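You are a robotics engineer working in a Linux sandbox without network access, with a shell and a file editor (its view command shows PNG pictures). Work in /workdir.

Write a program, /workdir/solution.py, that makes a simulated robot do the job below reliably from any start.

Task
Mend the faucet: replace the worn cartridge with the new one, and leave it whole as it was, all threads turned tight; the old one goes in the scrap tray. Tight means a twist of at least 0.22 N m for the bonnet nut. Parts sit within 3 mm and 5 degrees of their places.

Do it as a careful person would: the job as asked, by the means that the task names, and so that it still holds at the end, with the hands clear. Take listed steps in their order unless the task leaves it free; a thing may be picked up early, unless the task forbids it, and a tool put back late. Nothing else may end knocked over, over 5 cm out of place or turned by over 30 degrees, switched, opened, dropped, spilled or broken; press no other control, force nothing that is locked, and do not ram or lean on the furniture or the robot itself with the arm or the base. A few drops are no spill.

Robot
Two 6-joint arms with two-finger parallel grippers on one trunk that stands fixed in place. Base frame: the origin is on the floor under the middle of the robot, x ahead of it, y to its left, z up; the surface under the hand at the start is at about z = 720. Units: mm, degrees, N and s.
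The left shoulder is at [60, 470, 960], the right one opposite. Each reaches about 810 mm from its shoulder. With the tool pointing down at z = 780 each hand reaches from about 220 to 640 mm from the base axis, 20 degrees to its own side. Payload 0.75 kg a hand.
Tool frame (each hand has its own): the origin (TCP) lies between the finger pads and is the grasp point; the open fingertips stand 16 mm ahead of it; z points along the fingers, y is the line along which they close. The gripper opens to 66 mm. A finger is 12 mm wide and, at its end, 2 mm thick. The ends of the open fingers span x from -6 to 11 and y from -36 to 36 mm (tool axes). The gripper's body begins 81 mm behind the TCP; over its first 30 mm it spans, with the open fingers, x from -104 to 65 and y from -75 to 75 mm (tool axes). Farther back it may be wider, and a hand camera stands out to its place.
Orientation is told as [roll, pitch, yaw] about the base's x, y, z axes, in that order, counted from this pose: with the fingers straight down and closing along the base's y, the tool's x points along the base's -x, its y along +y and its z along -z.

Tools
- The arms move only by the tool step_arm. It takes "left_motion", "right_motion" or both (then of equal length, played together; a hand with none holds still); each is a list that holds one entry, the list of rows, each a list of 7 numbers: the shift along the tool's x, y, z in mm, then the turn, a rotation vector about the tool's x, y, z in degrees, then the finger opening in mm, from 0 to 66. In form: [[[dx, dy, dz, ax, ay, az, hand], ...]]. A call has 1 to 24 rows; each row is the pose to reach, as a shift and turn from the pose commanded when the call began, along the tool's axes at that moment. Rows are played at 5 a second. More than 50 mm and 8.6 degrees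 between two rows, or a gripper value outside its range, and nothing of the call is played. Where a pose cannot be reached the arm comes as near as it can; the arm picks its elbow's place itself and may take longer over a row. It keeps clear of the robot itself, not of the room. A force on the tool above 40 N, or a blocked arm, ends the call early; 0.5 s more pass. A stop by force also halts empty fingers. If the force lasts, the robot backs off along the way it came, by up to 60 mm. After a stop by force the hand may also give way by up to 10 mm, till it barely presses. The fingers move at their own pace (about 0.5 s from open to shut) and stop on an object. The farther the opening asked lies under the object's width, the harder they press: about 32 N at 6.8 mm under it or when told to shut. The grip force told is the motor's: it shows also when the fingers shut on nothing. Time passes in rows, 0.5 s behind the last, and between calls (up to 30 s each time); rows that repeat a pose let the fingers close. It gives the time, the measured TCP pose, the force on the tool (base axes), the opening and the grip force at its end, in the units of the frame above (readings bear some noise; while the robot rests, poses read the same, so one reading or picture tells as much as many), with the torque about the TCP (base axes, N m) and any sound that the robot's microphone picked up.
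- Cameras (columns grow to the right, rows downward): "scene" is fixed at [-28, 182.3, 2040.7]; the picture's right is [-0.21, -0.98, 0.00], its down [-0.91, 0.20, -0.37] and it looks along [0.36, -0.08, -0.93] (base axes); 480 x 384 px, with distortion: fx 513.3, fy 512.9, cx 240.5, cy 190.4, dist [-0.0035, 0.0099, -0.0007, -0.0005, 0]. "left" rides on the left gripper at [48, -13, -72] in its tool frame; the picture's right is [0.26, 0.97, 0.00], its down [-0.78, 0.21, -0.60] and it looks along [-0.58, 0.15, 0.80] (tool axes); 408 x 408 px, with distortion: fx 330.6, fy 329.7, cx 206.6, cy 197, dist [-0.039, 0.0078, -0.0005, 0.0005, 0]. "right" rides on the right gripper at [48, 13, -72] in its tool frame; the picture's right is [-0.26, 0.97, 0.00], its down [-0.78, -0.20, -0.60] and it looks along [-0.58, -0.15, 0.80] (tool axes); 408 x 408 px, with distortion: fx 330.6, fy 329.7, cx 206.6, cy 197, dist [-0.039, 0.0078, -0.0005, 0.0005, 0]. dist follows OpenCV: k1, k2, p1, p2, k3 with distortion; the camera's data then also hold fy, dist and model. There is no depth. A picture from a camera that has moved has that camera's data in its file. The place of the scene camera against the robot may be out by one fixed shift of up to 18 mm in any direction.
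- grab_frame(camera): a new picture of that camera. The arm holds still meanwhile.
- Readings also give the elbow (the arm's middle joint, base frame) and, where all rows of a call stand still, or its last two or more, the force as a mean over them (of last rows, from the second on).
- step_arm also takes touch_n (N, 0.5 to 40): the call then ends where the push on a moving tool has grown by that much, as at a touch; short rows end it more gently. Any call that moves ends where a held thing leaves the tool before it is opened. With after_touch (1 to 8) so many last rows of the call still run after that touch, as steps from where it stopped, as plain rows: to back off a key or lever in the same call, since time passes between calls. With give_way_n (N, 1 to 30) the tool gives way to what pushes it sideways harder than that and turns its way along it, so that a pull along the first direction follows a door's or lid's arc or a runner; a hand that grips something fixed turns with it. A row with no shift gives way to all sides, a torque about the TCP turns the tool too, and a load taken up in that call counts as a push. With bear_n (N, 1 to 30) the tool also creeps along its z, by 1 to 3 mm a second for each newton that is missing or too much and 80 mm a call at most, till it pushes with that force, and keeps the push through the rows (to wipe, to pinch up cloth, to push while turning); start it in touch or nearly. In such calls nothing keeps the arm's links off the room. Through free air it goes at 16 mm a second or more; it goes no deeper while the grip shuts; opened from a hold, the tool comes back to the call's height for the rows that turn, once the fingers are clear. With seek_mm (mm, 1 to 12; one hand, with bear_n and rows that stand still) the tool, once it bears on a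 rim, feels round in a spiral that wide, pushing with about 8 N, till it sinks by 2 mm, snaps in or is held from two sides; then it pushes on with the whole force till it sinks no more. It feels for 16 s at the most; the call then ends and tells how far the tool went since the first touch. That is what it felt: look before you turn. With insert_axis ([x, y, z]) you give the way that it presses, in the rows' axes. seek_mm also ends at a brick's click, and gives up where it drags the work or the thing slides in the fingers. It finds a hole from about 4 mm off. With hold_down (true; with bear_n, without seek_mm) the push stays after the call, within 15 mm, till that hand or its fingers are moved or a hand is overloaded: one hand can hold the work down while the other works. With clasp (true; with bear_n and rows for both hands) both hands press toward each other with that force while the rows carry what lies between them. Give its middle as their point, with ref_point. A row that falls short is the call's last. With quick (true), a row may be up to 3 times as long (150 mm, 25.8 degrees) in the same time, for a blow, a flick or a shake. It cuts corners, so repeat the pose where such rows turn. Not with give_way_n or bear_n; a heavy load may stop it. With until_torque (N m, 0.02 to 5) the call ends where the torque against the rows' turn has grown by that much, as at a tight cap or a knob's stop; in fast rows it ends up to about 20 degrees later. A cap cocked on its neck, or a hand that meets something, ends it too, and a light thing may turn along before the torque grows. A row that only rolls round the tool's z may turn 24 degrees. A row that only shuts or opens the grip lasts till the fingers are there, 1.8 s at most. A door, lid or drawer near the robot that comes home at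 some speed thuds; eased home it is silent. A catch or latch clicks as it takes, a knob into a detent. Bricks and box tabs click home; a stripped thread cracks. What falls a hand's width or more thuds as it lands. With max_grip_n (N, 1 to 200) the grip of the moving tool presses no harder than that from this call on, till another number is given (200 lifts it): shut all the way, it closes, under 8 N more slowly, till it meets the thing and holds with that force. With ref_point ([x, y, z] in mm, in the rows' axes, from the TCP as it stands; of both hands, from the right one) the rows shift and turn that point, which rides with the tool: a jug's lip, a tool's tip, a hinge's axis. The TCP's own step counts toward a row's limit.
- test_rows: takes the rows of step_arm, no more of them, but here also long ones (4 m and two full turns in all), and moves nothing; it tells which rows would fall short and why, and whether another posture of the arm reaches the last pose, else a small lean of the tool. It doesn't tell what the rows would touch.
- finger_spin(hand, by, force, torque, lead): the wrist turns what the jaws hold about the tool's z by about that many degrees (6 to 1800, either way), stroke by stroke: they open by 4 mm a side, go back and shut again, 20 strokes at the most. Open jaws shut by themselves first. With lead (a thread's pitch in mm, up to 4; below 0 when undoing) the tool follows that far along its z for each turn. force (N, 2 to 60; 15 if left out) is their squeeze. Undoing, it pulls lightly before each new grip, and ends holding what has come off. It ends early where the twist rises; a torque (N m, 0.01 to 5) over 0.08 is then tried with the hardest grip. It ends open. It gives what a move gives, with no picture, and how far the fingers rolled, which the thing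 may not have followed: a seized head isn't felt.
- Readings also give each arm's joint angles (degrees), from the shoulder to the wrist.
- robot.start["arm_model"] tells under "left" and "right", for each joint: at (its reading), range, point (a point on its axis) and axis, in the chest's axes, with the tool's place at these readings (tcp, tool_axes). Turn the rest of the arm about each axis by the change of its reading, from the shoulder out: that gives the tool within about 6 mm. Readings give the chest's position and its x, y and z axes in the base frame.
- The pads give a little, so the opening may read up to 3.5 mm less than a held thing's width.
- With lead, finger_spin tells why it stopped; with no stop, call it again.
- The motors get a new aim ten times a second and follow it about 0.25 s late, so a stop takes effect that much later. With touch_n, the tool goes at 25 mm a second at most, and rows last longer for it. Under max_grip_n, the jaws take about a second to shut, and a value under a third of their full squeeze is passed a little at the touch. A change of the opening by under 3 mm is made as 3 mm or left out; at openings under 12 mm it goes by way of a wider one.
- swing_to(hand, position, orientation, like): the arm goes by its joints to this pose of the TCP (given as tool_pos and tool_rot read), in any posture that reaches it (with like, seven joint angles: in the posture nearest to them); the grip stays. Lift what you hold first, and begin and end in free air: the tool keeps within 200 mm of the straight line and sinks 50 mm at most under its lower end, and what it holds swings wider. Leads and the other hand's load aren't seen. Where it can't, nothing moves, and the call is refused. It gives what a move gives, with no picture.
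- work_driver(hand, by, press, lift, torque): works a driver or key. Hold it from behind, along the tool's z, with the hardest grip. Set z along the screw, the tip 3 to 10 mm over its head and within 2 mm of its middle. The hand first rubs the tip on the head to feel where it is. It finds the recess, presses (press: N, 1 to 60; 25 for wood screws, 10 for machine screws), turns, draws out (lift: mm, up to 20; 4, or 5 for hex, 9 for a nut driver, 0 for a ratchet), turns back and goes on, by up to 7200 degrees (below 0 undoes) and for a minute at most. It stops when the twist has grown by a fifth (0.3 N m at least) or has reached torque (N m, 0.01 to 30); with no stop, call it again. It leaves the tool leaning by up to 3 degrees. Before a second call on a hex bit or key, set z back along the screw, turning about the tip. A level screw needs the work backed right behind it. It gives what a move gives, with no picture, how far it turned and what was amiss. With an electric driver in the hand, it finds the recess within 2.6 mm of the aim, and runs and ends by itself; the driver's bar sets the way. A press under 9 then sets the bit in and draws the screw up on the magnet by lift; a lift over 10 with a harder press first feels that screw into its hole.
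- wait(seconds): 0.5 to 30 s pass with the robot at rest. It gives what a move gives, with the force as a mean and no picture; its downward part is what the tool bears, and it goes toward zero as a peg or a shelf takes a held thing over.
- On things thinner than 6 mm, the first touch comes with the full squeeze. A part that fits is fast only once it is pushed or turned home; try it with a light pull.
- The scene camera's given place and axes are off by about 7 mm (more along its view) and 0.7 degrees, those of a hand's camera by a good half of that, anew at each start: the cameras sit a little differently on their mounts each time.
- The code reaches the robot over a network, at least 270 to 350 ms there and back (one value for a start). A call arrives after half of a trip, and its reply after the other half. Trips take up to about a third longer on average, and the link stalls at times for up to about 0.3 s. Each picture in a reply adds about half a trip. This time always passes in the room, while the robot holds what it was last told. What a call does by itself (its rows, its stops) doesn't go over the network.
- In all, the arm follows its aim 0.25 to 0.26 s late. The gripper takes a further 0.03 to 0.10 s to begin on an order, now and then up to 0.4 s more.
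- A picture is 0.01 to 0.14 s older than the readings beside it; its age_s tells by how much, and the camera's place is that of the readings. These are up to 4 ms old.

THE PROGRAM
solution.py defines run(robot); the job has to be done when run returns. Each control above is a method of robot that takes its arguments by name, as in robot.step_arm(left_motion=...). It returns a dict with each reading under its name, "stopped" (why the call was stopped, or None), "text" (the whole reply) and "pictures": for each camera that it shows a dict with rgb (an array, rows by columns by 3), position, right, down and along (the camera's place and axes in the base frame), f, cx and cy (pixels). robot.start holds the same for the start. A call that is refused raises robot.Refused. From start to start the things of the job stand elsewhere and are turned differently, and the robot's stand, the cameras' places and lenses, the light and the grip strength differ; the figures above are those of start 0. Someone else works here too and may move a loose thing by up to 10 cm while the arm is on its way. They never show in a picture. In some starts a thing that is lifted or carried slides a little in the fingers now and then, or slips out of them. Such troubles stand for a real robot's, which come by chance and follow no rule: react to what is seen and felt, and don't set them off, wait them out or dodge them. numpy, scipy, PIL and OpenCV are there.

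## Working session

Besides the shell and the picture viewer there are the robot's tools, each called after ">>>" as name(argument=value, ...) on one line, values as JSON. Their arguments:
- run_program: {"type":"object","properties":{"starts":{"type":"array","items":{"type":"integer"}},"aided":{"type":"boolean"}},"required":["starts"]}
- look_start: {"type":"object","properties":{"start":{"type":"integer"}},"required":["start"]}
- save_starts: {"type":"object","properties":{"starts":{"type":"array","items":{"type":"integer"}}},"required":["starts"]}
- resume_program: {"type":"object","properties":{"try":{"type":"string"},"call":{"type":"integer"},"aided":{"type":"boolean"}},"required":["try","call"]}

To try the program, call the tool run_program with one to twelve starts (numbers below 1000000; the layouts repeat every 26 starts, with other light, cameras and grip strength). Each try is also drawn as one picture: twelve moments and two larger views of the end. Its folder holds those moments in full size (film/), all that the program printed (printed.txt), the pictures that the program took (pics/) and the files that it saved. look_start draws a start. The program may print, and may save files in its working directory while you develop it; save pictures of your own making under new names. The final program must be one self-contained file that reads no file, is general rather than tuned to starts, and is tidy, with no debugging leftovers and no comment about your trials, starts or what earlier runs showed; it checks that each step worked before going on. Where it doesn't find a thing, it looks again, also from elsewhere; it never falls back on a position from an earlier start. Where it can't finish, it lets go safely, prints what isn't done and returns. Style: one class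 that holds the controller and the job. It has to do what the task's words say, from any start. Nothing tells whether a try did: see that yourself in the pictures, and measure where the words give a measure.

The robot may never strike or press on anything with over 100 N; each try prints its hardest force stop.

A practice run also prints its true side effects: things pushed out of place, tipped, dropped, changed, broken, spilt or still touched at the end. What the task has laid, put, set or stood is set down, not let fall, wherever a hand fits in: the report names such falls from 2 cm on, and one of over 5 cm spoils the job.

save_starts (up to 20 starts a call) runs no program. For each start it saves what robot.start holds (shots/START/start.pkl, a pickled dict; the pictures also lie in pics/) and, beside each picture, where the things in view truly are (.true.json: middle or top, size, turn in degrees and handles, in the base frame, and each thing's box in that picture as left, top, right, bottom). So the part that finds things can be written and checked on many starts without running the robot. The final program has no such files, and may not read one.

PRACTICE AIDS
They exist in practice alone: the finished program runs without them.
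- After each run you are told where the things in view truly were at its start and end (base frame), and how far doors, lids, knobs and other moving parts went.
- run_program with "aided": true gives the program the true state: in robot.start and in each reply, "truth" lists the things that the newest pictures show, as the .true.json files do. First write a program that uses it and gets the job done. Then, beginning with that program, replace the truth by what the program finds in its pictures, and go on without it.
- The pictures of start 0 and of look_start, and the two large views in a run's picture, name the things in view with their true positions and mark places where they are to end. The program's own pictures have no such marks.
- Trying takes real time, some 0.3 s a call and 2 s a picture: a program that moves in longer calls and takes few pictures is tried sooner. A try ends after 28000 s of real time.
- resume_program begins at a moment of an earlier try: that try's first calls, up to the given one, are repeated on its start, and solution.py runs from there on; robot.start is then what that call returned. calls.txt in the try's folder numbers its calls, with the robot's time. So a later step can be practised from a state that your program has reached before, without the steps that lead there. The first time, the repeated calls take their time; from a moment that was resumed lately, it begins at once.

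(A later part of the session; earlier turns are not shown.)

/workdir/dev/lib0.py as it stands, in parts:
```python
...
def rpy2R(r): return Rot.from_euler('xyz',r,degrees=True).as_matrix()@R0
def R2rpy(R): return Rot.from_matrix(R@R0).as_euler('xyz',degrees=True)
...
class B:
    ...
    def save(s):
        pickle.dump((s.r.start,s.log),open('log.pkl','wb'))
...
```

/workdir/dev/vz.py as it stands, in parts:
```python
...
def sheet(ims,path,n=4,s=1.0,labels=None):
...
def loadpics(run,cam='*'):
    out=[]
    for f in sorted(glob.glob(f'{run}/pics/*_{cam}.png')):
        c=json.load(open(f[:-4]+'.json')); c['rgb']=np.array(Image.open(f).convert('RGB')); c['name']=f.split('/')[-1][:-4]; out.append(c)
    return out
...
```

```bash
cd /workdir; cat > dev/ba.py <<'EOF'
import sys; sys.path.insert(0,'/workdir/dev')
from vz import *
from scipy.spatial.transform import Rotation as Rot
from scipy.optimize import least_squares
from scipy.sparse import lil_matrix
def und(c,uv):
    K=np.array([[c['f'],0,c['cx']],[0,c['fy'],c['cy']],[0,0,1]])
    return cv2.undistortPointsIter(np.array(uv,float).reshape(-1,1,2),K,np.array(c['dist'],float),None,None,(3,30,1e-9)).reshape(-1,2)
def camR(c): return Rot.from_matrix(np.c_[c['right'],c['down'],c['along']]).as_matrix()
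def feats(c):
    g=cv2.cvtColor(c['rgb'],cv2.COLOR_RGB2GRAY)
    g2=cv2.resize(g,None,fx=2,fy=2,interpolation=cv2.INTER_CUBIC)
    dark=cv2.morphologyEx((cv2.GaussianBlur(g2,(0,0),2)<62).astype(np.uint8),cv2.MORPH_OPEN,np.ones((15,15)))
    m=255*(cv2.dilate(dark,np.ones((17,17)))==0).astype(np.uint8)
    k,d=cv2.SIFT_create(contrastThreshold=0.012,sigma=2.0).detectAndCompute(g2,m)
    uv=(np.array([p.pt for p in k])-0.25+.5)/2-.5
    return uv,d
def run_ba(P):
    n=len(P); Fs=[feats(c) for c in P]; N=[und(c,f[0]) for c,f in zip(P,Fs)]
    Rs=np.array([camR(c) for c in P]); Ts=np.array([c['position'] for c in P],float)
    par={}
    def find(a):
        while par.setdefault(a,a)!=a: a=par[a]
        return a
    bf=cv2.BFMatcher()
    for i in range(n):
        for j in range(i+1,n):
            m=[a for a,b in bf.knnMatch(Fs[i][1],Fs[j][1],k=2) if a.distance<.7*b.distance]
            if len(m)<14: continue
            a=np.array([N[i][x.queryIdx] for x in m]); b=np.array([N[j][x.trainIdx] for x in m])
            E,inl=cv2.findEssentialMat(a,b,np.eye(3),cv2.RANSAC,.999,0.8/330)
            if E is None or inl.sum()<12: continue
            for x,k in zip(m,inl.ravel()):
                if k: par[find((i,x.queryIdx))]=find((j,x.trainIdx))
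    tr={}
    for a in list(par): tr.setdefault(find(a),[]).append(a)
    tr=[t for t in tr.values() if len(t)>=3 and len({a[0] for a in t})==len(t)]
    X=[];ob=[]
    for t in tr:
        A=np.zeros((3,3));b=np.zeros(3)
        for i,k in t:
            d=Rs[i]@np.r_[N[i][k],1];d/=np.linalg.norm(d);M=np.eye(3)-np.outer(d,d);A+=M;b+=M@Ts[i]
        i,k=t[0];d=Rs[i]@np.r_[N[i][k],1];x0=Ts[i]+d*np.clip((740-Ts[i][2])/min(d[2],-.3),100,700)
        x=np.linalg.solve(A+2e-3*np.eye(3),b+2e-3*x0)
        if any(((x-Ts[i])@Rs[i])[2]<40 for i,k in t): continue
        for i,k in t: ob.append((i,len(X),*N[i][k]))
        X.append(x)
    X=np.array(X);ob=np.array(ob);ci=ob[:,0].astype(int);pi=ob[:,1].astype(int);X0=X.copy()
    R=Rs.copy();T=Ts.copy()
    for it in range(40):
        v=X[pi]-T[ci];pc=np.einsum('nji,nj->ni',R[ci],v);z=np.maximum(pc[:,2],20)
        r=(pc[:,:2]/z[:,None]-ob[:,2:])*330
        Jp=np.zeros((len(r),2,3));Jp[:,0,0]=Jp[:,1,1]=330/z;Jp[:,:,2]=-330*pc[:,:2]/z[:,None]**2
        JX=Jp@R[ci].transpose(0,2,1)
        Jc=np.concatenate([-JX,np.cross(JX,v[:,None,:])],2)
        s=max(.3,8*.7**it);e=np.linalg.norm(r,axis=1);w=1/(1+(e/s/1.5)**2)**(2 if it>15 else 1)/s**2
        U=np.zeros((n,6,6));V=np.zeros((len(X),3,3));gc=np.zeros((n,6));gp=np.zeros((len(X),3));W=np.zeros((n,len(X),6,3))
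        np.add.at(U,ci,w[:,None,None]*Jc.transpose(0,2,1)@Jc);np.add.at(V,pi,w[:,None,None]*JX.transpose(0,2,1)@JX)
        np.add.at(gc,ci,np.einsum('n,nki,nk->ni',w,Jc,r));np.add.at(gp,pi,np.einsum('n,nki,nk->ni',w,JX,r))
        W[ci,pi]=w[:,None,None]*Jc.transpose(0,2,1)@JX
        pw=np.r_[[1/4.**2]*3,[1/np.radians(2)**2]*3]
        U+=np.diag(pw);gc+=pw*np.c_[T-Ts,Rot.from_matrix(R@Rs.transpose(0,2,1)).as_rotvec()]
        V+=np.eye(3)/200**2;gp+=(X-X0)/200**2
        Vi=np.linalg.inv(V);Wm=W.transpose(0,2,1,3).reshape(6*n,-1);Y=(W@Vi[None]).transpose(0,2,1,3).reshape(6*n,-1)
        S=-Y@Wm.T
        for i in range(n): S[6*i:6*i+6,6*i:6*i+6]+=U[i]
        dc=-np.linalg.solve(S,gc.ravel()-Y@gp.ravel())
        dp=-np.einsum('nij,nj->ni',Vi,gp+(Wm.T@dc).reshape(-1,3))
        dc=dc.reshape(n,6);T+=dc[:,:3];R=Rot.from_rotvec(dc[:,3:]).as_matrix()@R;X+=dp
    good=e<.8
    print('obs',len(e),'median',np.median(e),'inl per pic',np.bincount(ci[good],minlength=n))
    sig=np.sqrt(np.trace(Vi,axis1=1,axis2=2))
    return R,T,X,sig
if __name__=='__main__':
    P=[];seen=set()
    for r in range(3,13):
        for c in loadpics(glob.glob(f'/workdir/runs/{r:03d}_*')[0],'left'):
            key=(tuple(c['position']),tuple(c['along']))
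            if key in seen or c['position'][2]<900: continue
            seen.add(key);c['name']=f"{r}:{c['name'][:3]}";P.append(c)
    R,T,X,sig=run_ba(P)
    pickle.dump((P,R,T,X,sig),open('/workdir/dev/ba4.pkl','wb'))
    ok=sig<2
    h,e=np.histogram(X[ok,2],np.arange(700,800,3));print(list(zip(e,h)))
EOF
time python3 dev/ba.py
```

```text
obs 10899 median 0.22191974320784857 inl per pic [160 207 195 202 225 215  44   6  16  21  28  42 129 113 129 126 122  97
 128 197 211 182 127 136 145 126 250 177 196 171 142 128 152  13 234 194
 159 126  37  57 132  52 131  62 141  54 123  48 115  58 264 210 199 111
  73  79  14 234 228 200   3   0   6  66  66  75  67  70  75  63  53]
[(np.int64(700), np.int64(10)), (np.int64(703), np.int64(6)), (np.int64(706), np.int64(6)), (np.int64(709), np.int64(0)), (np.int64(712), np.int64(0)), (np.int64(715), np.int64(4)), (np.int64(718), np.int64(3)), (np.int64(721), np.int64(5)), (np.int64(724), np.int64(3)), (np.int64(727), np.int64(1)), (np.int64(730), np.int64(4)), (np.int64(733), np.int64(2)), (np.int64(736), np.int64(4)), (np.int64(739), np.int64(8)), (np.int64(742), np.int64(2)), (np.int64(745), np.int64(4)), (np.int64(748), np.int64(6)), (np.int64(751), np.int64(1)), (np.int64(754), np.int64(22)), (np.int64(757), np.int64(29)), (np.int64(760), np.int64(8)), (np.int64(763), np.int64(11)), (np.int64(766), np.int64(6)), (np.int64(769), np.int64(4)), (np.int64(772), np.int64(1)), (np.int64(775), np.int64(5)), (np.int64(778), np.int64(5)), (np.int64(781), np.int64(12)), (np.int64(784), np.int64(5)), (np.int64(787), np.int64(3)), (np.int64(790), np.int64(8)), (np.int64(793), np.int64(4)), (np.int64(796), np.int64(1))]
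real	2m31.754s
user	3m0.904s
sys	0m2.448s
```

```bash
cd /workdir; cat > dev/a3.py <<'EOF'
import sys; sys.path.insert(0,'dev')
from ba import *
np.set_printoptions(precision=1,suppress=True,linewidth=220,floatmode='fixed',sign=' ')
P,R,T,X,sig=pickle.load(open('dev/ba4.pkl','rb'))
for c,r,t in zip(P,R,T):
    R0=camR(c); t0=np.array(c['position'])
    yaw=np.degrees(np.arctan2(c['along'][1],c['along'][0]))-15.6
    print(c['name'].ljust(7),t0,'%5.0f'%yaw,'dT',t-t0,'dR',Rot.from_matrix(r@R0.T).as_rotvec(degrees=True))
ok=sig<3
im=np.zeros((800,1600,3),np.uint8)
for x in X[ok]:
    cv2.circle(im,(int(400-x[1]*.8),int(900-x[0]*.9)),1,(255,255,255),-1)
    cv2.circle(im,(int(800+(x[0]-200)),int(1900-x[2]*1.7)),1,(255,255,255),-1)
cv2.line(im,(800,int(1900-720*1.7)),(1600,int(1900-720*1.7)),(255,0,0))
Image.fromarray(im).save('v/t.png')
EOF
python3 dev/a3.py
```

```text
3:000   [  282.9   114.8  1122.5]     0 dT [ 6.1  1.8  1.3] dR [ 0.1 -0.5  0.9]
3:003   [  354.1    51.6  1124.7]    -1 dT [ 4.0 -0.2 -0.8] dR [ 0.0 -0.2  1.9]
3:007   [  355.1    51.5  1123.8]    -1 dT [ 3.4 -0.2 -1.4] dR [ 0.0 -0.3  1.9]
3:010   [  374.0    37.2  1067.0]    -0 dT [ 1.4 -0.3 -0.8] dR [ 0.2 -0.3  1.4]
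3:014   [  372.2    35.9  1031.3]    -1 dT [-0.2  0.4 -1.0] dR [ 0.2 -0.4  0.8]
3:017   [  371.0    37.5  1006.2]    -1 dT [-1.2 -0.1 -0.7] dR [ 0.2 -0.4  0.6]
3:021   [  375.9    76.4  1059.8]   -47 dT [ 3.1  3.4  0.5] dR [ 0.1 -0.0  1.2]
3:024   [  408.5    97.4  1048.0]   -91 dT [ 2.4  0.2 -1.8] dR [ 1.2 -0.9  0.9]
3:029   [  396.6     7.1  1042.8]    46 dT [ 1.1 -1.4  0.5] dR [ 0.0 -0.5  1.0]
3:032   [  432.3     2.7  1055.6]    89 dT [ 2.7  4.5  2.8] dR [-1.3 -0.9  1.2]
3:036   [  407.4    16.2  1083.7]    60 dT [ 3.0 -1.0 -0.5] dR [ 0.2 -0.2  1.8]
3:040   [  380.0    28.8  1085.6]    49 dT [ 4.5 -3.5 -0.7] dR [ 1.1  0.1  1.7]
4:005   [  252.9   236.9  1068.3]    -0 dT [ 6.4 -2.1  0.7] dR [ 0.9 -0.4  0.4]
4:007   [  253.0   237.1  1068.7]    -1 dT [ 5.6  0.6  0.5] dR [ 0.5 -0.5  0.3]
4:009   [  252.4   237.1  1068.9]    -1 dT [ 6.1 -0.5 -0.2] dR [ 0.7 -0.5  0.3]
4:012   [  252.3   237.4  1068.9]    -1 dT [ 5.8  1.3  0.4] dR [ 0.5 -0.5  0.3]
4:014   [  252.2   237.6  1068.8]    -1 dT [ 6.0  1.7  0.6] dR [ 0.4 -0.4  0.3]
4:017   [  252.2   237.9  1068.8]    -1 dT [ 5.8  3.1  0.4] dR [ 0.2 -0.5  0.2]
4:019   [  252.2   237.8  1069.0]    -1 dT [ 5.7  0.2  0.4] dR [ 0.6 -0.5  0.3]
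4:056   [  371.6    37.9  1007.4]    -1 dT [-0.9  0.2 -0.5] dR [ 0.2 -0.3  0.6]
5:067   [ 369.9   34.2  982.9]    -1 dT [-2.4  0.1  0.0] dR [ 0.2 -0.3  0.4]
5:075   [ 370.7   34.6  966.0]    -1 dT [-2.9 -0.2 -0.1] dR [ 0.2 -0.3  0.3]
5:078   [ 372.9   39.1  965.5]     2 dT [-3.1 -0.4 -0.2] dR [ 0.2 -0.4  0.3]
5:084   [ 372.7   38.5  982.1]     2 dT [-1.9 -0.0  0.0] dR [ 0.3 -0.3  0.4]
5:089   [ 371.0   37.6  999.7]     2 dT [-1.7  0.4 -1.0] dR [ 0.1 -0.5  0.6]
5:095   [  370.3    37.7  1037.7]     1 dT [ 0.3 -0.0 -0.9] dR [ 0.3 -0.4  0.9]
6:121   [  372.6    38.5  1025.2]    -1 dT [-0.5 -0.1 -0.9] dR [ 0.2 -0.4  0.8]
6:126   [ 371.4   39.8  968.5]    -0 dT [-2.8  0.1 -0.0] dR [ 0.2 -0.3  0.3]
6:130   [ 371.1   40.6  956.7]    -1 dT [-3.3 -0.3  0.1] dR [ 0.2 -0.3  0.2]
6:135   [ 371.7   40.9  929.7]     0 dT [-4.5 -0.4  0.5] dR [ 0.2 -0.2 -0.0]
6:138   [ 371.8   40.6  929.9]     0 dT [-4.6 -0.4  0.5] dR [ 0.1 -0.2 -0.0]
6:143   [ 370.9   40.8  943.5]     2 dT [-3.8 -0.5  0.6] dR [ 0.3 -0.2  0.1]
6:151   [ 371.0   40.0  985.6]     3 dT [-1.9 -0.2 -0.2] dR [ 0.3 -0.4  0.5]
6:170   [ 365.9  330.2  916.2]     1 dT [-3.1  0.6 -2.2] dR [ 0.2  0.5 -0.7]
6:175   [  372.6    38.5  1025.8]    -2 dT [-0.4  0.1 -0.6] dR [ 0.2 -0.3  0.8]
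6:179   [ 370.8   38.9  973.9]    -1 dT [-2.5 -0.1  0.1] dR [ 0.2 -0.3  0.3]
7:190   [ 372.1   39.5  930.5]    -1 dT [-4.6 -0.4  0.7] dR [ 0.2 -0.2 -0.0]
7:193   [ 373.0   40.8  930.1]     0 dT [-4.8 -0.2  0.6] dR [ 0.2 -0.2 -0.0]
7:196   [ 432.1    4.6  928.9]    90 dT [-2.4 -3.0  4.4] dR [-0.8 -1.0  0.1]
8:191   [ 433.1  102.2  933.0]  -121 dT [-1.4  1.7 -3.1] dR [ 0.6 -1.7  0.3]
8:194   [ 449.0   13.4  932.1]   109 dT [ 1.5 -2.3  3.6] dR [-0.8 -0.3  0.2]
8:206   [ 432.7  101.3  934.6]  -121 dT [-1.3  1.6 -3.5] dR [ 0.6 -1.7  0.4]
8:209   [ 449.1   13.4  934.1]   110 dT [ 1.6 -1.7  3.8] dR [-0.9 -0.3  0.2]
8:222   [ 432.3  101.2  935.8]  -121 dT [-1.3  1.5 -3.5] dR [ 0.7 -1.8  0.4]
8:225   [ 448.7   13.7  935.8]   109 dT [ 1.8 -1.9  3.5] dR [-0.9 -0.3  0.2]
8:237   [ 432.9  102.1  939.0]  -121 dT [-1.3  1.6 -3.7] dR [ 0.7 -1.8  0.3]
8:240   [ 448.3   12.8  938.5]   109 dT [ 2.1 -1.8  3.7] dR [-0.9 -0.3  0.2]
8:252   [ 432.2  100.7  938.1]  -121 dT [-1.4  1.5 -3.8] dR [ 0.7 -1.8  0.4]
8:256   [ 448.3   13.6  937.5]   109 dT [ 1.8 -1.8  3.5] dR [-0.9 -0.3  0.2]
9:262   [ 448.2   11.3  990.1]   109 dT [ 4.4  0.9  3.0] dR [-1.0 -0.5  0.7]
9:291   [  371.6    37.8  1025.7]    -1 dT [-0.3  0.3 -0.6] dR [ 0.2 -0.3  0.8]
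9:295   [ 373.5   40.7  974.6]    -0 dT [-2.5 -0.2 -0.1] dR [ 0.2 -0.3  0.3]
9:300   [ 371.6   39.6  946.7]    -1 dT [-3.9 -0.1  0.2] dR [ 0.2 -0.2  0.1]
9:303   [ 371.9   40.1  946.7]    -0 dT [-3.7  0.2  0.3] dR [ 0.1 -0.2  0.1]
9:309   [ 369.8   38.6  960.4]     2 dT [-2.8  0.0  0.0] dR [ 0.1 -0.4  0.2]
9:315   [  368.5    38.6  1002.5]     2 dT [-0.8 -0.5 -0.2] dR [ 0.3 -0.4  0.6]
9:341   [ 234.5  207.8  909.4]    -1 dT [ 0.3  0.8 -1.1] dR [ 0.0 -0.3 -1.2]
9:345   [  372.4    38.9  1026.0]    -1 dT [-0.3  0.2 -0.7] dR [ 0.2 -0.3  0.8]
9:347   [ 371.2   40.1  976.2]    -1 dT [-2.4 -0.2  0.1] dR [ 0.2 -0.3  0.3]
9:349   [ 371.7   39.6  951.5]    -1 dT [-3.5 -0.2  0.1] dR [ 0.2 -0.2  0.1]
9:353   [ 468.6   65.8  946.5]  -181 dT [ 1.7 -0.3 -0.4] dR [-0.0 -1.7 -0.3]
10:363  [ 310.8   85.4  901.7]  -125 dT [ 0.0  0.0  0.0] dR [ 0.0  0.0  0.0]
10:373  [  309.3    85.4  1021.7]  -126 dT [ 1.1  0.5  0.6] dR [-0.2 -1.5  1.8]
10:380  [ 372.8   40.3  997.2]    -1 dT [-0.7 -0.8  0.3] dR [ 0.4 -0.1  0.5]
11:386  [  372.3    36.1  1001.3]     3 dT [-1.9 -1.0 -1.4] dR [ 0.3 -0.6  0.7]
11:389  [ 374.0   44.7  986.4]    -3 dT [-1.8 -0.3 -0.8] dR [ 0.4 -0.2  0.4]
11:393  [  374.0    41.2  1016.9]    -2 dT [-0.4 -1.6 -1.1] dR [ 0.7 -0.3  0.8]
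11:396  [ 369.3   39.6  995.3]    -1 dT [-1.5 -0.0 -0.0] dR [ 0.1 -0.3  0.4]
11:400  [  374.6    40.8  1000.1]    -1 dT [-1.4 -1.1 -0.7] dR [ 0.4 -0.3  0.6]
11:407  [ 375.6   42.0  987.5]    -3 dT [-2.2 -0.1 -0.2] dR [ 0.2 -0.2  0.4]
12:416  [ 367.7   44.6  971.7]    -3 dT [-2.7 -0.6  0.4] dR [ 0.2 -0.2  0.2]
```

```bash
cd /workdir; cat > dev/a4.py <<'EOF'
import sys; sys.path.insert(0,'dev')
from ba import *; from kin import *; from lib0 import *
np.set_printoptions(precision=2,suppress=True,linewidth=220,floatmode='fixed',sign=' ')
for s in (4,0,1,2):
    st=pickle.load(open(f'shots/{s}/start.pkl','rb'))
    for h in('left','right'):
        c=st['pictures'][h]; Rt=rpy2R(st[h+'_tool_rot']); print(s,h,Rt.T@(c['position']-st[h+'_tool_pos']),(Rt.T@camR(c)).T.ravel(),c['f'],c['fy'],c['cx'],c['cy'],c['dist'][:2])
P,R,T,X,sig=pickle.load(open('dev/ba4.pkl','rb'))
st=pickle.load(open('shots/4/start.pkl','rb')); K=Kin(st,'left')
c=st['pictures']['left']; Rt=rpy2R(st['left_tool_rot']); tc=Rt.T@(c['position']-st['left_tool_pos']); Rc=Rt.T@camR(c)
bad={'3:021','3:024','3:029','3:032','6:170','9:341','9:353','10:363','10:373','3:036','3:040'}
I=[i for i,c in enumerate(P) if c['name'] not in bad and not c['name'].startswith('4:0')]
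Q=[]
for i in I:
    Rr=camR(P[i])@Rc.T; p=np.array(P[i]['position'])-Rr@tc
    yaw=R2rpy(Rr)[2]
    Q.append(K.ik(p,Rr,[49,45,45,0,90,49+yaw])[0])
def res(x,show=False):
    out=[]
    for i,q in zip(I,Q):
        p,Rr=K.fk(q+x[:6]); pc=p+Rr@(tc+x[6:9]); Rm=Rr@rv(x[9:12])@Rc
        G=rv(x[12:15]); c0=np.array([420,50,900]); t=c0+G@(T[i]-c0)*(1+x[18]/100)+x[15:18]
        out.append(np.r_[(t-pc)/.3,lg(G@R[i]@Rm.T)/.1])
    out=np.array(out)
    if show: print('rms',(out*[.3,.3,.3,.1,.1,.1]).std(0))
    return np.r_[out.ravel(),x[:6]/3,x[6:9]/3,x[9:12]/.3,x[12:15]/5,x[15:18]/20,x[18]/3]
o=least_squares(res,np.zeros(19),loss='soft_l1'); print(o.x); res(o.x,True)
print(np.sqrt(np.diag(np.linalg.inv(o.jac.T@o.jac))))
EOF
python3 dev/a4.py
```

```text
4 left [ 48.03 -12.74 -72.22] [ 0.26  0.97  0.00 -0.78  0.21 -0.60 -0.58  0.15  0.80] 330.6 329.7 206.6 197.0 [-0.04  0.01]
4 right [ 47.50  12.30 -71.85] [-0.26  0.97 -0.00 -0.78 -0.21 -0.60 -0.58 -0.15  0.80] 330.6 329.7 206.6 197.0 [-0.04  0.01]
0 left [ 48.13 -12.27 -71.99] [ 0.26  0.97  0.00 -0.77  0.21 -0.60 -0.58  0.15  0.80] 330.6 329.7 206.6 197.0 [-0.04  0.01]
0 right [ 47.72  13.95 -71.44] [-0.25  0.97  0.00 -0.78 -0.20 -0.60 -0.58 -0.15  0.80] 330.6 329.7 206.6 197.0 [-0.04  0.01]
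1 left [ 48.20 -12.92 -71.73] [ 0.26  0.97 -0.00 -0.78  0.21 -0.60 -0.58  0.15  0.80] 330.6 329.7 206.6 197.0 [-0.04  0.01]
1 right [ 47.60  11.15 -71.29] [-0.26  0.97  0.00 -0.78 -0.20 -0.60 -0.58 -0.15  0.80] 330.6 329.7 206.6 197.0 [-0.04  0.01]
2 left [ 48.63 -12.80 -72.07] [ 0.26  0.97 -0.00 -0.78  0.20 -0.60 -0.58  0.15  0.80] 330.6 329.7 206.6 197.0 [-0.04  0.01]
2 right [ 48.68  11.42 -71.40] [-0.26  0.97 -0.00 -0.78 -0.21 -0.60 -0.58 -0.15  0.80] 330.6 329.7 206.6 197.0 [-0.04  0.01]
[ -0.29   1.64  -0.07  -2.73  -1.74   1.99   2.88  -0.67  -1.90  -0.43   0.64  -0.02   1.80  -1.24   1.62  11.30   4.29 -15.01   1.07]
rms [ 0.76  0.51  1.68  0.18  0.18  0.12]
[  1.61   1.39   0.16   0.09   0.08   0.36   0.20   0.33   2.14   0.06   0.07   0.30   1.06   0.89   1.62  11.48  10.67  13.45   0.13]
```

```bash
cd /workdir; ls; ls dev runs shots | head -120; cat dev/lib0.py; cat dev/kin.py
```

```text
dev
pics
runs
shots
solution.py
start0
v
dev:
__pycache__
a1.py
a2.py
a3.py
a4.py
ba.py
ba4.pkl
e1.py
e10.py
e11.py
e2.py
e3.py
e4.py
e5.py
e6.py
e7.py
e8.py
e9.py
kin.py
lib0.py
sh.py
vz.py

runs:
003_start4
004_start4
005_start4
006_start4
007_start4
008_start4
009_start4
010_start4
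011_start4
012_start4
013_start4
013_start9

shots:
0
1
10
11
12
13
14
15
16
17
18
19
2
20
21
22
23
24
25
26
27
28
29
3
30
31
32
33
34
35
36
37
38
39
4
5
6
7
8
9
import numpy as np, pickle, os, time
from scipy.spatial.transform import Rotation as Rot
R0=np.diag([-1.,1.,-1.])
def rpy2R(r): return Rot.from_euler('xyz',r,degrees=True).as_matrix()@R0
def R2rpy(R): return Rot.from_matrix(R@R0).as_euler('xyz',degrees=True)
def rv(v): return Rot.from_rotvec(v,degrees=True).as_matrix()
def lg(R): return Rot.from_matrix(R).as_rotvec(degrees=True)
class B:
    def __init__(s,robot):
        s.r=robot; s.last=robot.start; s.log=[]; s.w={h:66. for h in('left','right')}
    def rec(s,name,o,show=True):
        s.last={**s.last,**o}; s.log.append((name,o))
        if show: print(name,'|',o['text'].replace('\n',' ; '),'| pics',list(o.get('pictures',{})))
        return o
    def pose(s,h): return np.array(s.last[h+'_tool_pos']),rpy2R(s.last[h+'_tool_rot'])
    def brief(s,h,name=''):
        o=s.last
        print(name,h,'t',o['t'],'p',o[h+'_tool_pos'],'r',o[h+'_tool_rot'],'F',o[h+'_ft_force'],'M',o[h+'_moment'],'w',o[h+'_width'],o[h+'_finger_force'],'stop',o['stopped'])
    def rel(s,h,d,dR=np.eye(3),w=None,step=25.,ang=6.,hold=0,show=False,name='rel',**kw):
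        p,R=s.pose(h)
        if w is not None: s.w[h]=w
        dt=R.T@np.array(d,float); a=R.T@lg(dR)
        n=max(1,int(np.ceil(max(np.linalg.norm(dt)/step,np.linalg.norm(a)/ang))))
        if n+hold>24:
            s.rel(h,np.array(d)/2,rv(lg(dR)/2),w,step,ang,0,show,name,**kw)
            return s.rel(h,np.array(d)/2,rv(lg(dR)/2),w,step,ang,hold,show,name,**kw)
        rows=[[*(dt*k/n),*(a*k/n),s.w[h]] for k in range(1,n+1)]
        rows+= [rows[-1]]*hold
        rows=[[float(x) for x in r] for r in rows]
        o=s.rec(name,s.r.step_arm(**{h+'_motion':[rows]},**kw),show)
        if not show: s.brief(h,name); X(o)
        return o
    def go(s,h,p,R,it=1,**kw):
        for i in range(it):
            q,Q=s.pose(h)
            o=s.rel(h,np.array(p)-q,R@Q.T,**kw)
        return o
    def pic(s,c,name='pic'):
        return s.rec(name,s.r.grab_frame(camera=c),False)
    def save(s):
        pickle.dump((s.r.start,s.log),open('log.pkl','wb'))
def truth(o,name):
    for t in o.get('truth',[]):
        if t['name']==name and 'centre' in t: return t
def fine(b,h,p,R,tol=1.0,n=6,**kw):
    for i in range(n):
        q,Q=b.pose(h)
        if np.linalg.norm(np.array(p)-q)<tol and np.linalg.norm(lg(R@Q.T))<0.6: break
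        b.rel(h,np.array(p)-q,R@Q.T,**kw)
def Rz(a): return rv([0,0,a])
def Ry(a): return rv([0,a,0])
def Rx(a): return rv([a,0,0])
def T(o): print('   truth',[(t['name'],t['centre'],t['yaw'],t['tilt']) for t in o.get('truth',[]) if 'centre' in t and 'leaf' not in t['name'] and 'tray' not in t['name']])
def X(o):
    l=[l for l in o['text'].split('\n') if not l.startswith(('left_','right_','chest','t:')) and 'joints allow' not in l and 'stops so far' not in l]
    if l: print('   >>',l)
D=rpy2R([0,0,0])
def roll(b,h,a,dz=0,step=20,hold=0,**kw):
    n=int(np.ceil(abs(a)/step))
    rows=[[0,0,float(dz*k/n),0,0,float(a*k/n),float(b.w[h])] for k in range(1,n+1)]
    rows+=[rows[-1]]*hold
    o=b.rec('roll',b.r.step_arm(**{h+'_motion':[rows]},**kw),False); b.brief(h,'roll'); X(o); return o
def TT(o,*names): print('   truth',[(t['name'],t['centre'],t['yaw'],t['tilt']) for t in o.get('truth',[]) if 'centre' in t and any(n in t['name'] for n in names)])
def setdown(b,h,n=14,st=6):
    still=0
    for i in range(n):
        z=b.pose(h)[0][2]; b.rel(h,[0,0,-st],step=3)
        still=still+1 if z-b.pose(h)[0][2]<1.2 else 0
        if still>=2: break
def tp(b,name):
    for t in b.last.get('truth',[]):
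        if name in t['name'] and 'centre' in t: return np.array(t['centre']),t['yaw'],t['tilt']
import numpy as np
from scipy.spatial.transform import Rotation as Rot
J=[0,1,3,4,5,6]
class Kin:
    def __init__(s,start,h):
        m=start['arm_model'][h]
        s.at=np.array(m['at'])[J]; s.ax=np.array(m['axis'])[J]; s.ax/=np.linalg.norm(s.ax,axis=1)[:,None]
        s.pt=np.array(m['point'])[J]+[0,0,960]; s.rng=np.array(m['range'])[J]
        s.tcp=np.array(m['tcp'])+[0,0,960]; s.R=Rot.from_matrix(np.array(m['tool_axes']).T).as_matrix()
    def fk(s,q,jac=False):
        R=np.eye(3);t=np.zeros(3);A=[];P=[]
        Rs=Rot.from_rotvec(s.ax*np.radians(q-s.at)[:,None]).as_matrix()
        for i in range(6):
            A.append(R@s.ax[i]);P.append(R@s.pt[i]+t)
            t=t+R@(s.pt[i]-Rs[i]@s.pt[i]);R=R@Rs[i]
        p=R@s.tcp+t
        if jac:
            A=np.array(A);P=np.array(P)
            return p,R@s.R,np.vstack([np.cross(A,p-P).T*np.pi/180,A.T])
        return p,R@s.R
    def ik(s,p,R,q):
        q=np.array(q,float)
        for i in range(60):
            a,B,Jm=s.fk(q,True)
            e=np.r_[p-a,Rot.from_matrix(R@B.T).as_rotvec(degrees=True)*3]
            Jm=Jm*np.array([1,1,1,3,3,3])[:,None]
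            d=np.linalg.solve(Jm.T@Jm+1e-2*np.eye(6),Jm.T@e)
            d*=min(1,15/ max(abs(d).max(),1e-9))
            q=np.clip(q+d,s.rng[:,0],s.rng[:,1])
            if abs(d).max()<1e-4: break
        return q,np.linalg.norm(e)
```

```bash
cd /workdir; cat dev/vz.py dev/sh.py dev/a4.py; cat dev/e11.py; cat shots/0/pics/*scene*.true.json | head -100
```

```text
import numpy as np, cv2, pickle, json, glob
from PIL import Image
def proj(c,P):
    P=np.atleast_2d(np.array(P,float))-np.array(c['position'])
    x=P@np.array(c['right']);y=P@np.array(c['down']);z=P@np.array(c['along'])
    x=x/z;y=y/z;k1,k2,p1,p2,k3=c['dist'];r=x*x+y*y;g=1+k1*r+k2*r*r+k3*r**3
    xd=x*g+2*p1*x*y+p2*(r+2*x*x);yd=y*g+p1*(r+2*y*y)+2*p2*x*y
    return np.c_[c['f']*xd+c['cx'],c['fy']*yd+c['cy']]
def sheet(ims,path,n=4,s=1.0,labels=None):
    ims=[cv2.resize(np.ascontiguousarray(i),None,fx=s,fy=s,interpolation=cv2.INTER_CUBIC) for i in ims]
    h=max(i.shape[0] for i in ims);w=max(i.shape[1] for i in ims)
    n=min(n,len(ims))
    W=np.zeros((h*((len(ims)+n-1)//n),w*n,3),np.uint8)
    for k,i in enumerate(ims):
        if i.ndim==2: i=np.dstack([i]*3)
        if labels: cv2.putText(i,str(labels[k]),(3,14),0,.45,(255,255,0),1)
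        W[h*(k//n):h*(k//n)+i.shape[0],w*(k%n):w*(k%n)+i.shape[1]]=i
    Image.fromarray(W).save(path)
def loadpics(run,cam='*'):
    out=[]
    for f in sorted(glob.glob(f'{run}/pics/*_{cam}.png')):
        c=json.load(open(f[:-4]+'.json')); c['rgb']=np.array(Image.open(f).convert('RGB')); c['name']=f.split('/')[-1][:-4]; out.append(c)
    return out
def circ(c,r,n=48):
    t=np.linspace(0,2*np.pi,n+1); return np.array(c)+np.c_[r*np.cos(t),r*np.sin(t),0*t]
def poly(im,uv,col=(0,255,0),s=1):
    cv2.polylines(im,[np.round(((uv+.5)*s-.5)*16).astype(np.int32)],False,col,1,cv2.LINE_AA,4)
import sys; sys.path.insert(0,'/workdir/dev')
from vz import *
run=glob.glob('/workdir/runs/%03d_*'%int(sys.argv[1]))[0]; cam=sys.argv[2]; n=int(sys.argv[3]); s=float(sys.argv[4])
P=loadpics(run,cam if cam!='all' else '*')
if len(sys.argv)>5:
    a,b=map(int,sys.argv[5].split(':')); P=[c for c in P if a<=int(c['name'].split('_')[0])<=b]
else: P=[c for c in P if not c['name'].startswith('000')]
sheet([c['rgb'] for c in P],'/workdir/v/t.png',n,s,[c['name'] for c in P]); print([c['name'] for c in P])
import sys; sys.path.insert(0,'dev')
from ba import *; from kin import *; from lib0 import *
np.set_printoptions(precision=2,suppress=True,linewidth=220,floatmode='fixed',sign=' ')
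for s in (4,0,1,2):
    st=pickle.load(open(f'shots/{s}/start.pkl','rb'))
    for h in('left','right'):
        c=st['pictures'][h]; Rt=rpy2R(st[h+'_tool_rot']); print(s,h,Rt.T@(c['position']-st[h+'_tool_pos']),(Rt.T@camR(c)).T.ravel(),c['f'],c['fy'],c['cx'],c['cy'],c['dist'][:2])
P,R,T,X,sig=pickle.load(open('dev/ba4.pkl','rb'))
st=pickle.load(open('shots/4/start.pkl','rb')); K=Kin(st,'left')
c=st['pictures']['left']; Rt=rpy2R(st['left_tool_rot']); tc=Rt.T@(c['position']-st['left_tool_pos']); Rc=Rt.T@camR(c)
bad={'3:021','3:024','3:029','3:032','6:170','9:341','9:353','10:363','10:373','3:036','3:040'}
I=[i for i,c in enumerate(P) if c['name'] not in bad and not c['name'].startswith('4:0')]
Q=[]
for i in I:
    Rr=camR(P[i])@Rc.T; p=np.array(P[i]['position'])-Rr@tc
    yaw=R2rpy(Rr)[2]
    Q.append(K.ik(p,Rr,[49,45,45,0,90,49+yaw])[0])
def res(x,show=False):
    out=[]
    for i,q in zip(I,Q):
        p,Rr=K.fk(q+x[:6]); pc=p+Rr@(tc+x[6:9]); Rm=Rr@rv(x[9:12])@Rc
        G=rv(x[12:15]); c0=np.array([420,50,900]); t=c0+G@(T[i]-c0)*(1+x[18]/100)+x[15:18]
        out.append(np.r_[(t-pc)/.3,lg(G@R[i]@Rm.T)/.1])
    out=np.array(out)
    if show: print('rms',(out*[.3,.3,.3,.1,.1,.1]).std(0))
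    return np.r_[out.ravel(),x[:6]/3,x[6:9]/3,x[9:12]/.3,x[12:15]/5,x[15:18]/20,x[18]/3]
o=least_squares(res,np.zeros(19),loss='soft_l1'); print(o.x); res(o.x,True)
print(np.sqrt(np.diag(np.linalg.inv(o.jac.T@o.jac))))
import sys; sys.path.insert(0,'/workdir/dev')
from lib0 import *
from kin import *
def run(robot):
    rng=np.random.default_rng(1); data=[]
    for h,poses in (('left',([400,80,960],[300,300,800])),('right',([330,-300,850],))):
        K=Kin(robot.start,h)
        if h=='left': robot.swing_to(hand='right',position=[300,-300,1000],orientation=[0,0,0])
        for P in poses:
            if P[2]<900: robot.swing_to(hand=h,position=[P[0],P[1],980],orientation=[0,0,0])
            o=robot.swing_to(hand=h,position=P,orientation=[0,0,0]); X(o)
            qc,_=K.ik(np.array(P,float),D,np.array(o[h+'_joint angles'])[J]); q0=qc.copy()
            data.append((h,'swing',qc,o))
            for s in (.5,.5,1,2,4,8):
                data.append((h,'wait',qc,robot.wait(seconds=s)))
            for i in range(36):
                amp=(2.5,1,.4)[i%3]
                qn=np.clip(qc+rng.normal(size=6)*amp*[.5,.6,1,1,1,1],q0-3,q0+3)
                p,R=K.fk(qc);p2,R2=K.fk(qn)
                d=R.T@(p2-p);a=lg(R.T@R2)
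                n=3
                rows=[[*map(float,d*k/n),*map(float,a*k/n),66.] for k in range(1,n+1)]
                o=robot.step_arm(**{h+'_motion':[rows]}); X(o); qc=qn
                data.append((h,'step',qc,o))
                if i%4==3: data.append((h,'wait',qc,robot.wait(seconds=1)))
    pickle.dump((robot.start,data),open('log.pkl','wb'))
{"time_s": 0.0, "things": [{"name": "new cartridge", "centre": [472.0, 15.0, 758.0], "size": [35.0, 38.0, 77.0], "yaw": 68.0, "tilt": 0, "foot_top_z": [720.0, 797.0], "box": [260, 178, 273, 196]}, {"name": "trim dome", "centre": [403.0, 120.0, 856.0], "size": [57.0, 56.0, 32.0], "yaw": -45.0, "tilt": 0, "foot_top_z": [840.0, 872.0], "box": [222, 196, 245, 217]}, {"name": "faucet lever", "centre": [381.0, 98.0, 892.0], "size": [44.0, 105.0, 38.0], "yaw": -45.0, "tilt": 0, "foot_top_z": [873.0, 911.0], "box": [224, 190, 263, 217]}, {"name": "scrap tray", "top": [529.0, -123.0, 724.0], "size": [120.0, 90.0], "yaw": 45.0}, {"name": "scrap tray", "centre": [529.0, -123.0, 734.0], "size": [130.0, 100.0, 28.0], "yaw": 45.0, "tilt": 0, "foot_top_z": [720.0, 748.0], "box": [281, 135, 323, 186]}, {"name": "faucet leaflet", "centre": [621.0, 336.0, 853.0], "size": [420.0, 193.0, 265.0], "yaw": -64.0, "tilt": 0, "foot_top_z": [720.0, 985.0], "box": [34, 57, 224, 234]}]}
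```

View /workdir/start0/pics/000_scene.png

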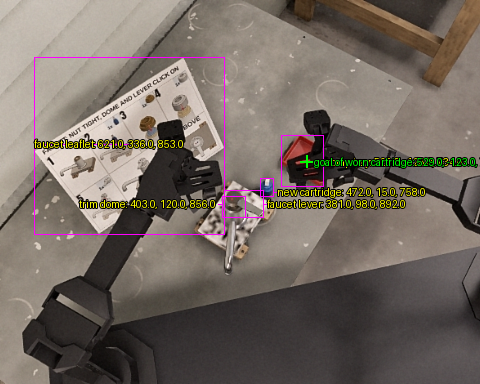

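```bash
cd /workdir; python -c "
import sys; sys.path.insert(0,'dev')
from vz import *
ims=[np.array(Image.open(f'shots/{i}/pics/000_scene.png').convert('RGB')) for i in range(0,26)]
sheet(ims[:12],'v/a.png',4,1.0,list(range(1,13)))
"; ls shots/0/pics; for r in 003 004 005 006 007 008 009 010 011 012; do echo $r $(ls runs/${r}_*/pics/*.png | wc -l); done; python dev/sh.py 4 left 6 0.7
```

```text
000_left.json
000_left.png
000_left.true.json
000_right.json
000_right.png
000_right.true.json
000_scene.json
000_scene.png
000_scene.true.json
003 15
004 20
005 11
006 23
007 6
008 16
009 24
010 6
011 8
012 3
['005_left', '007_left', '009_left', '012_left', '014_left', '017_left', '019_left', '056_left']
```

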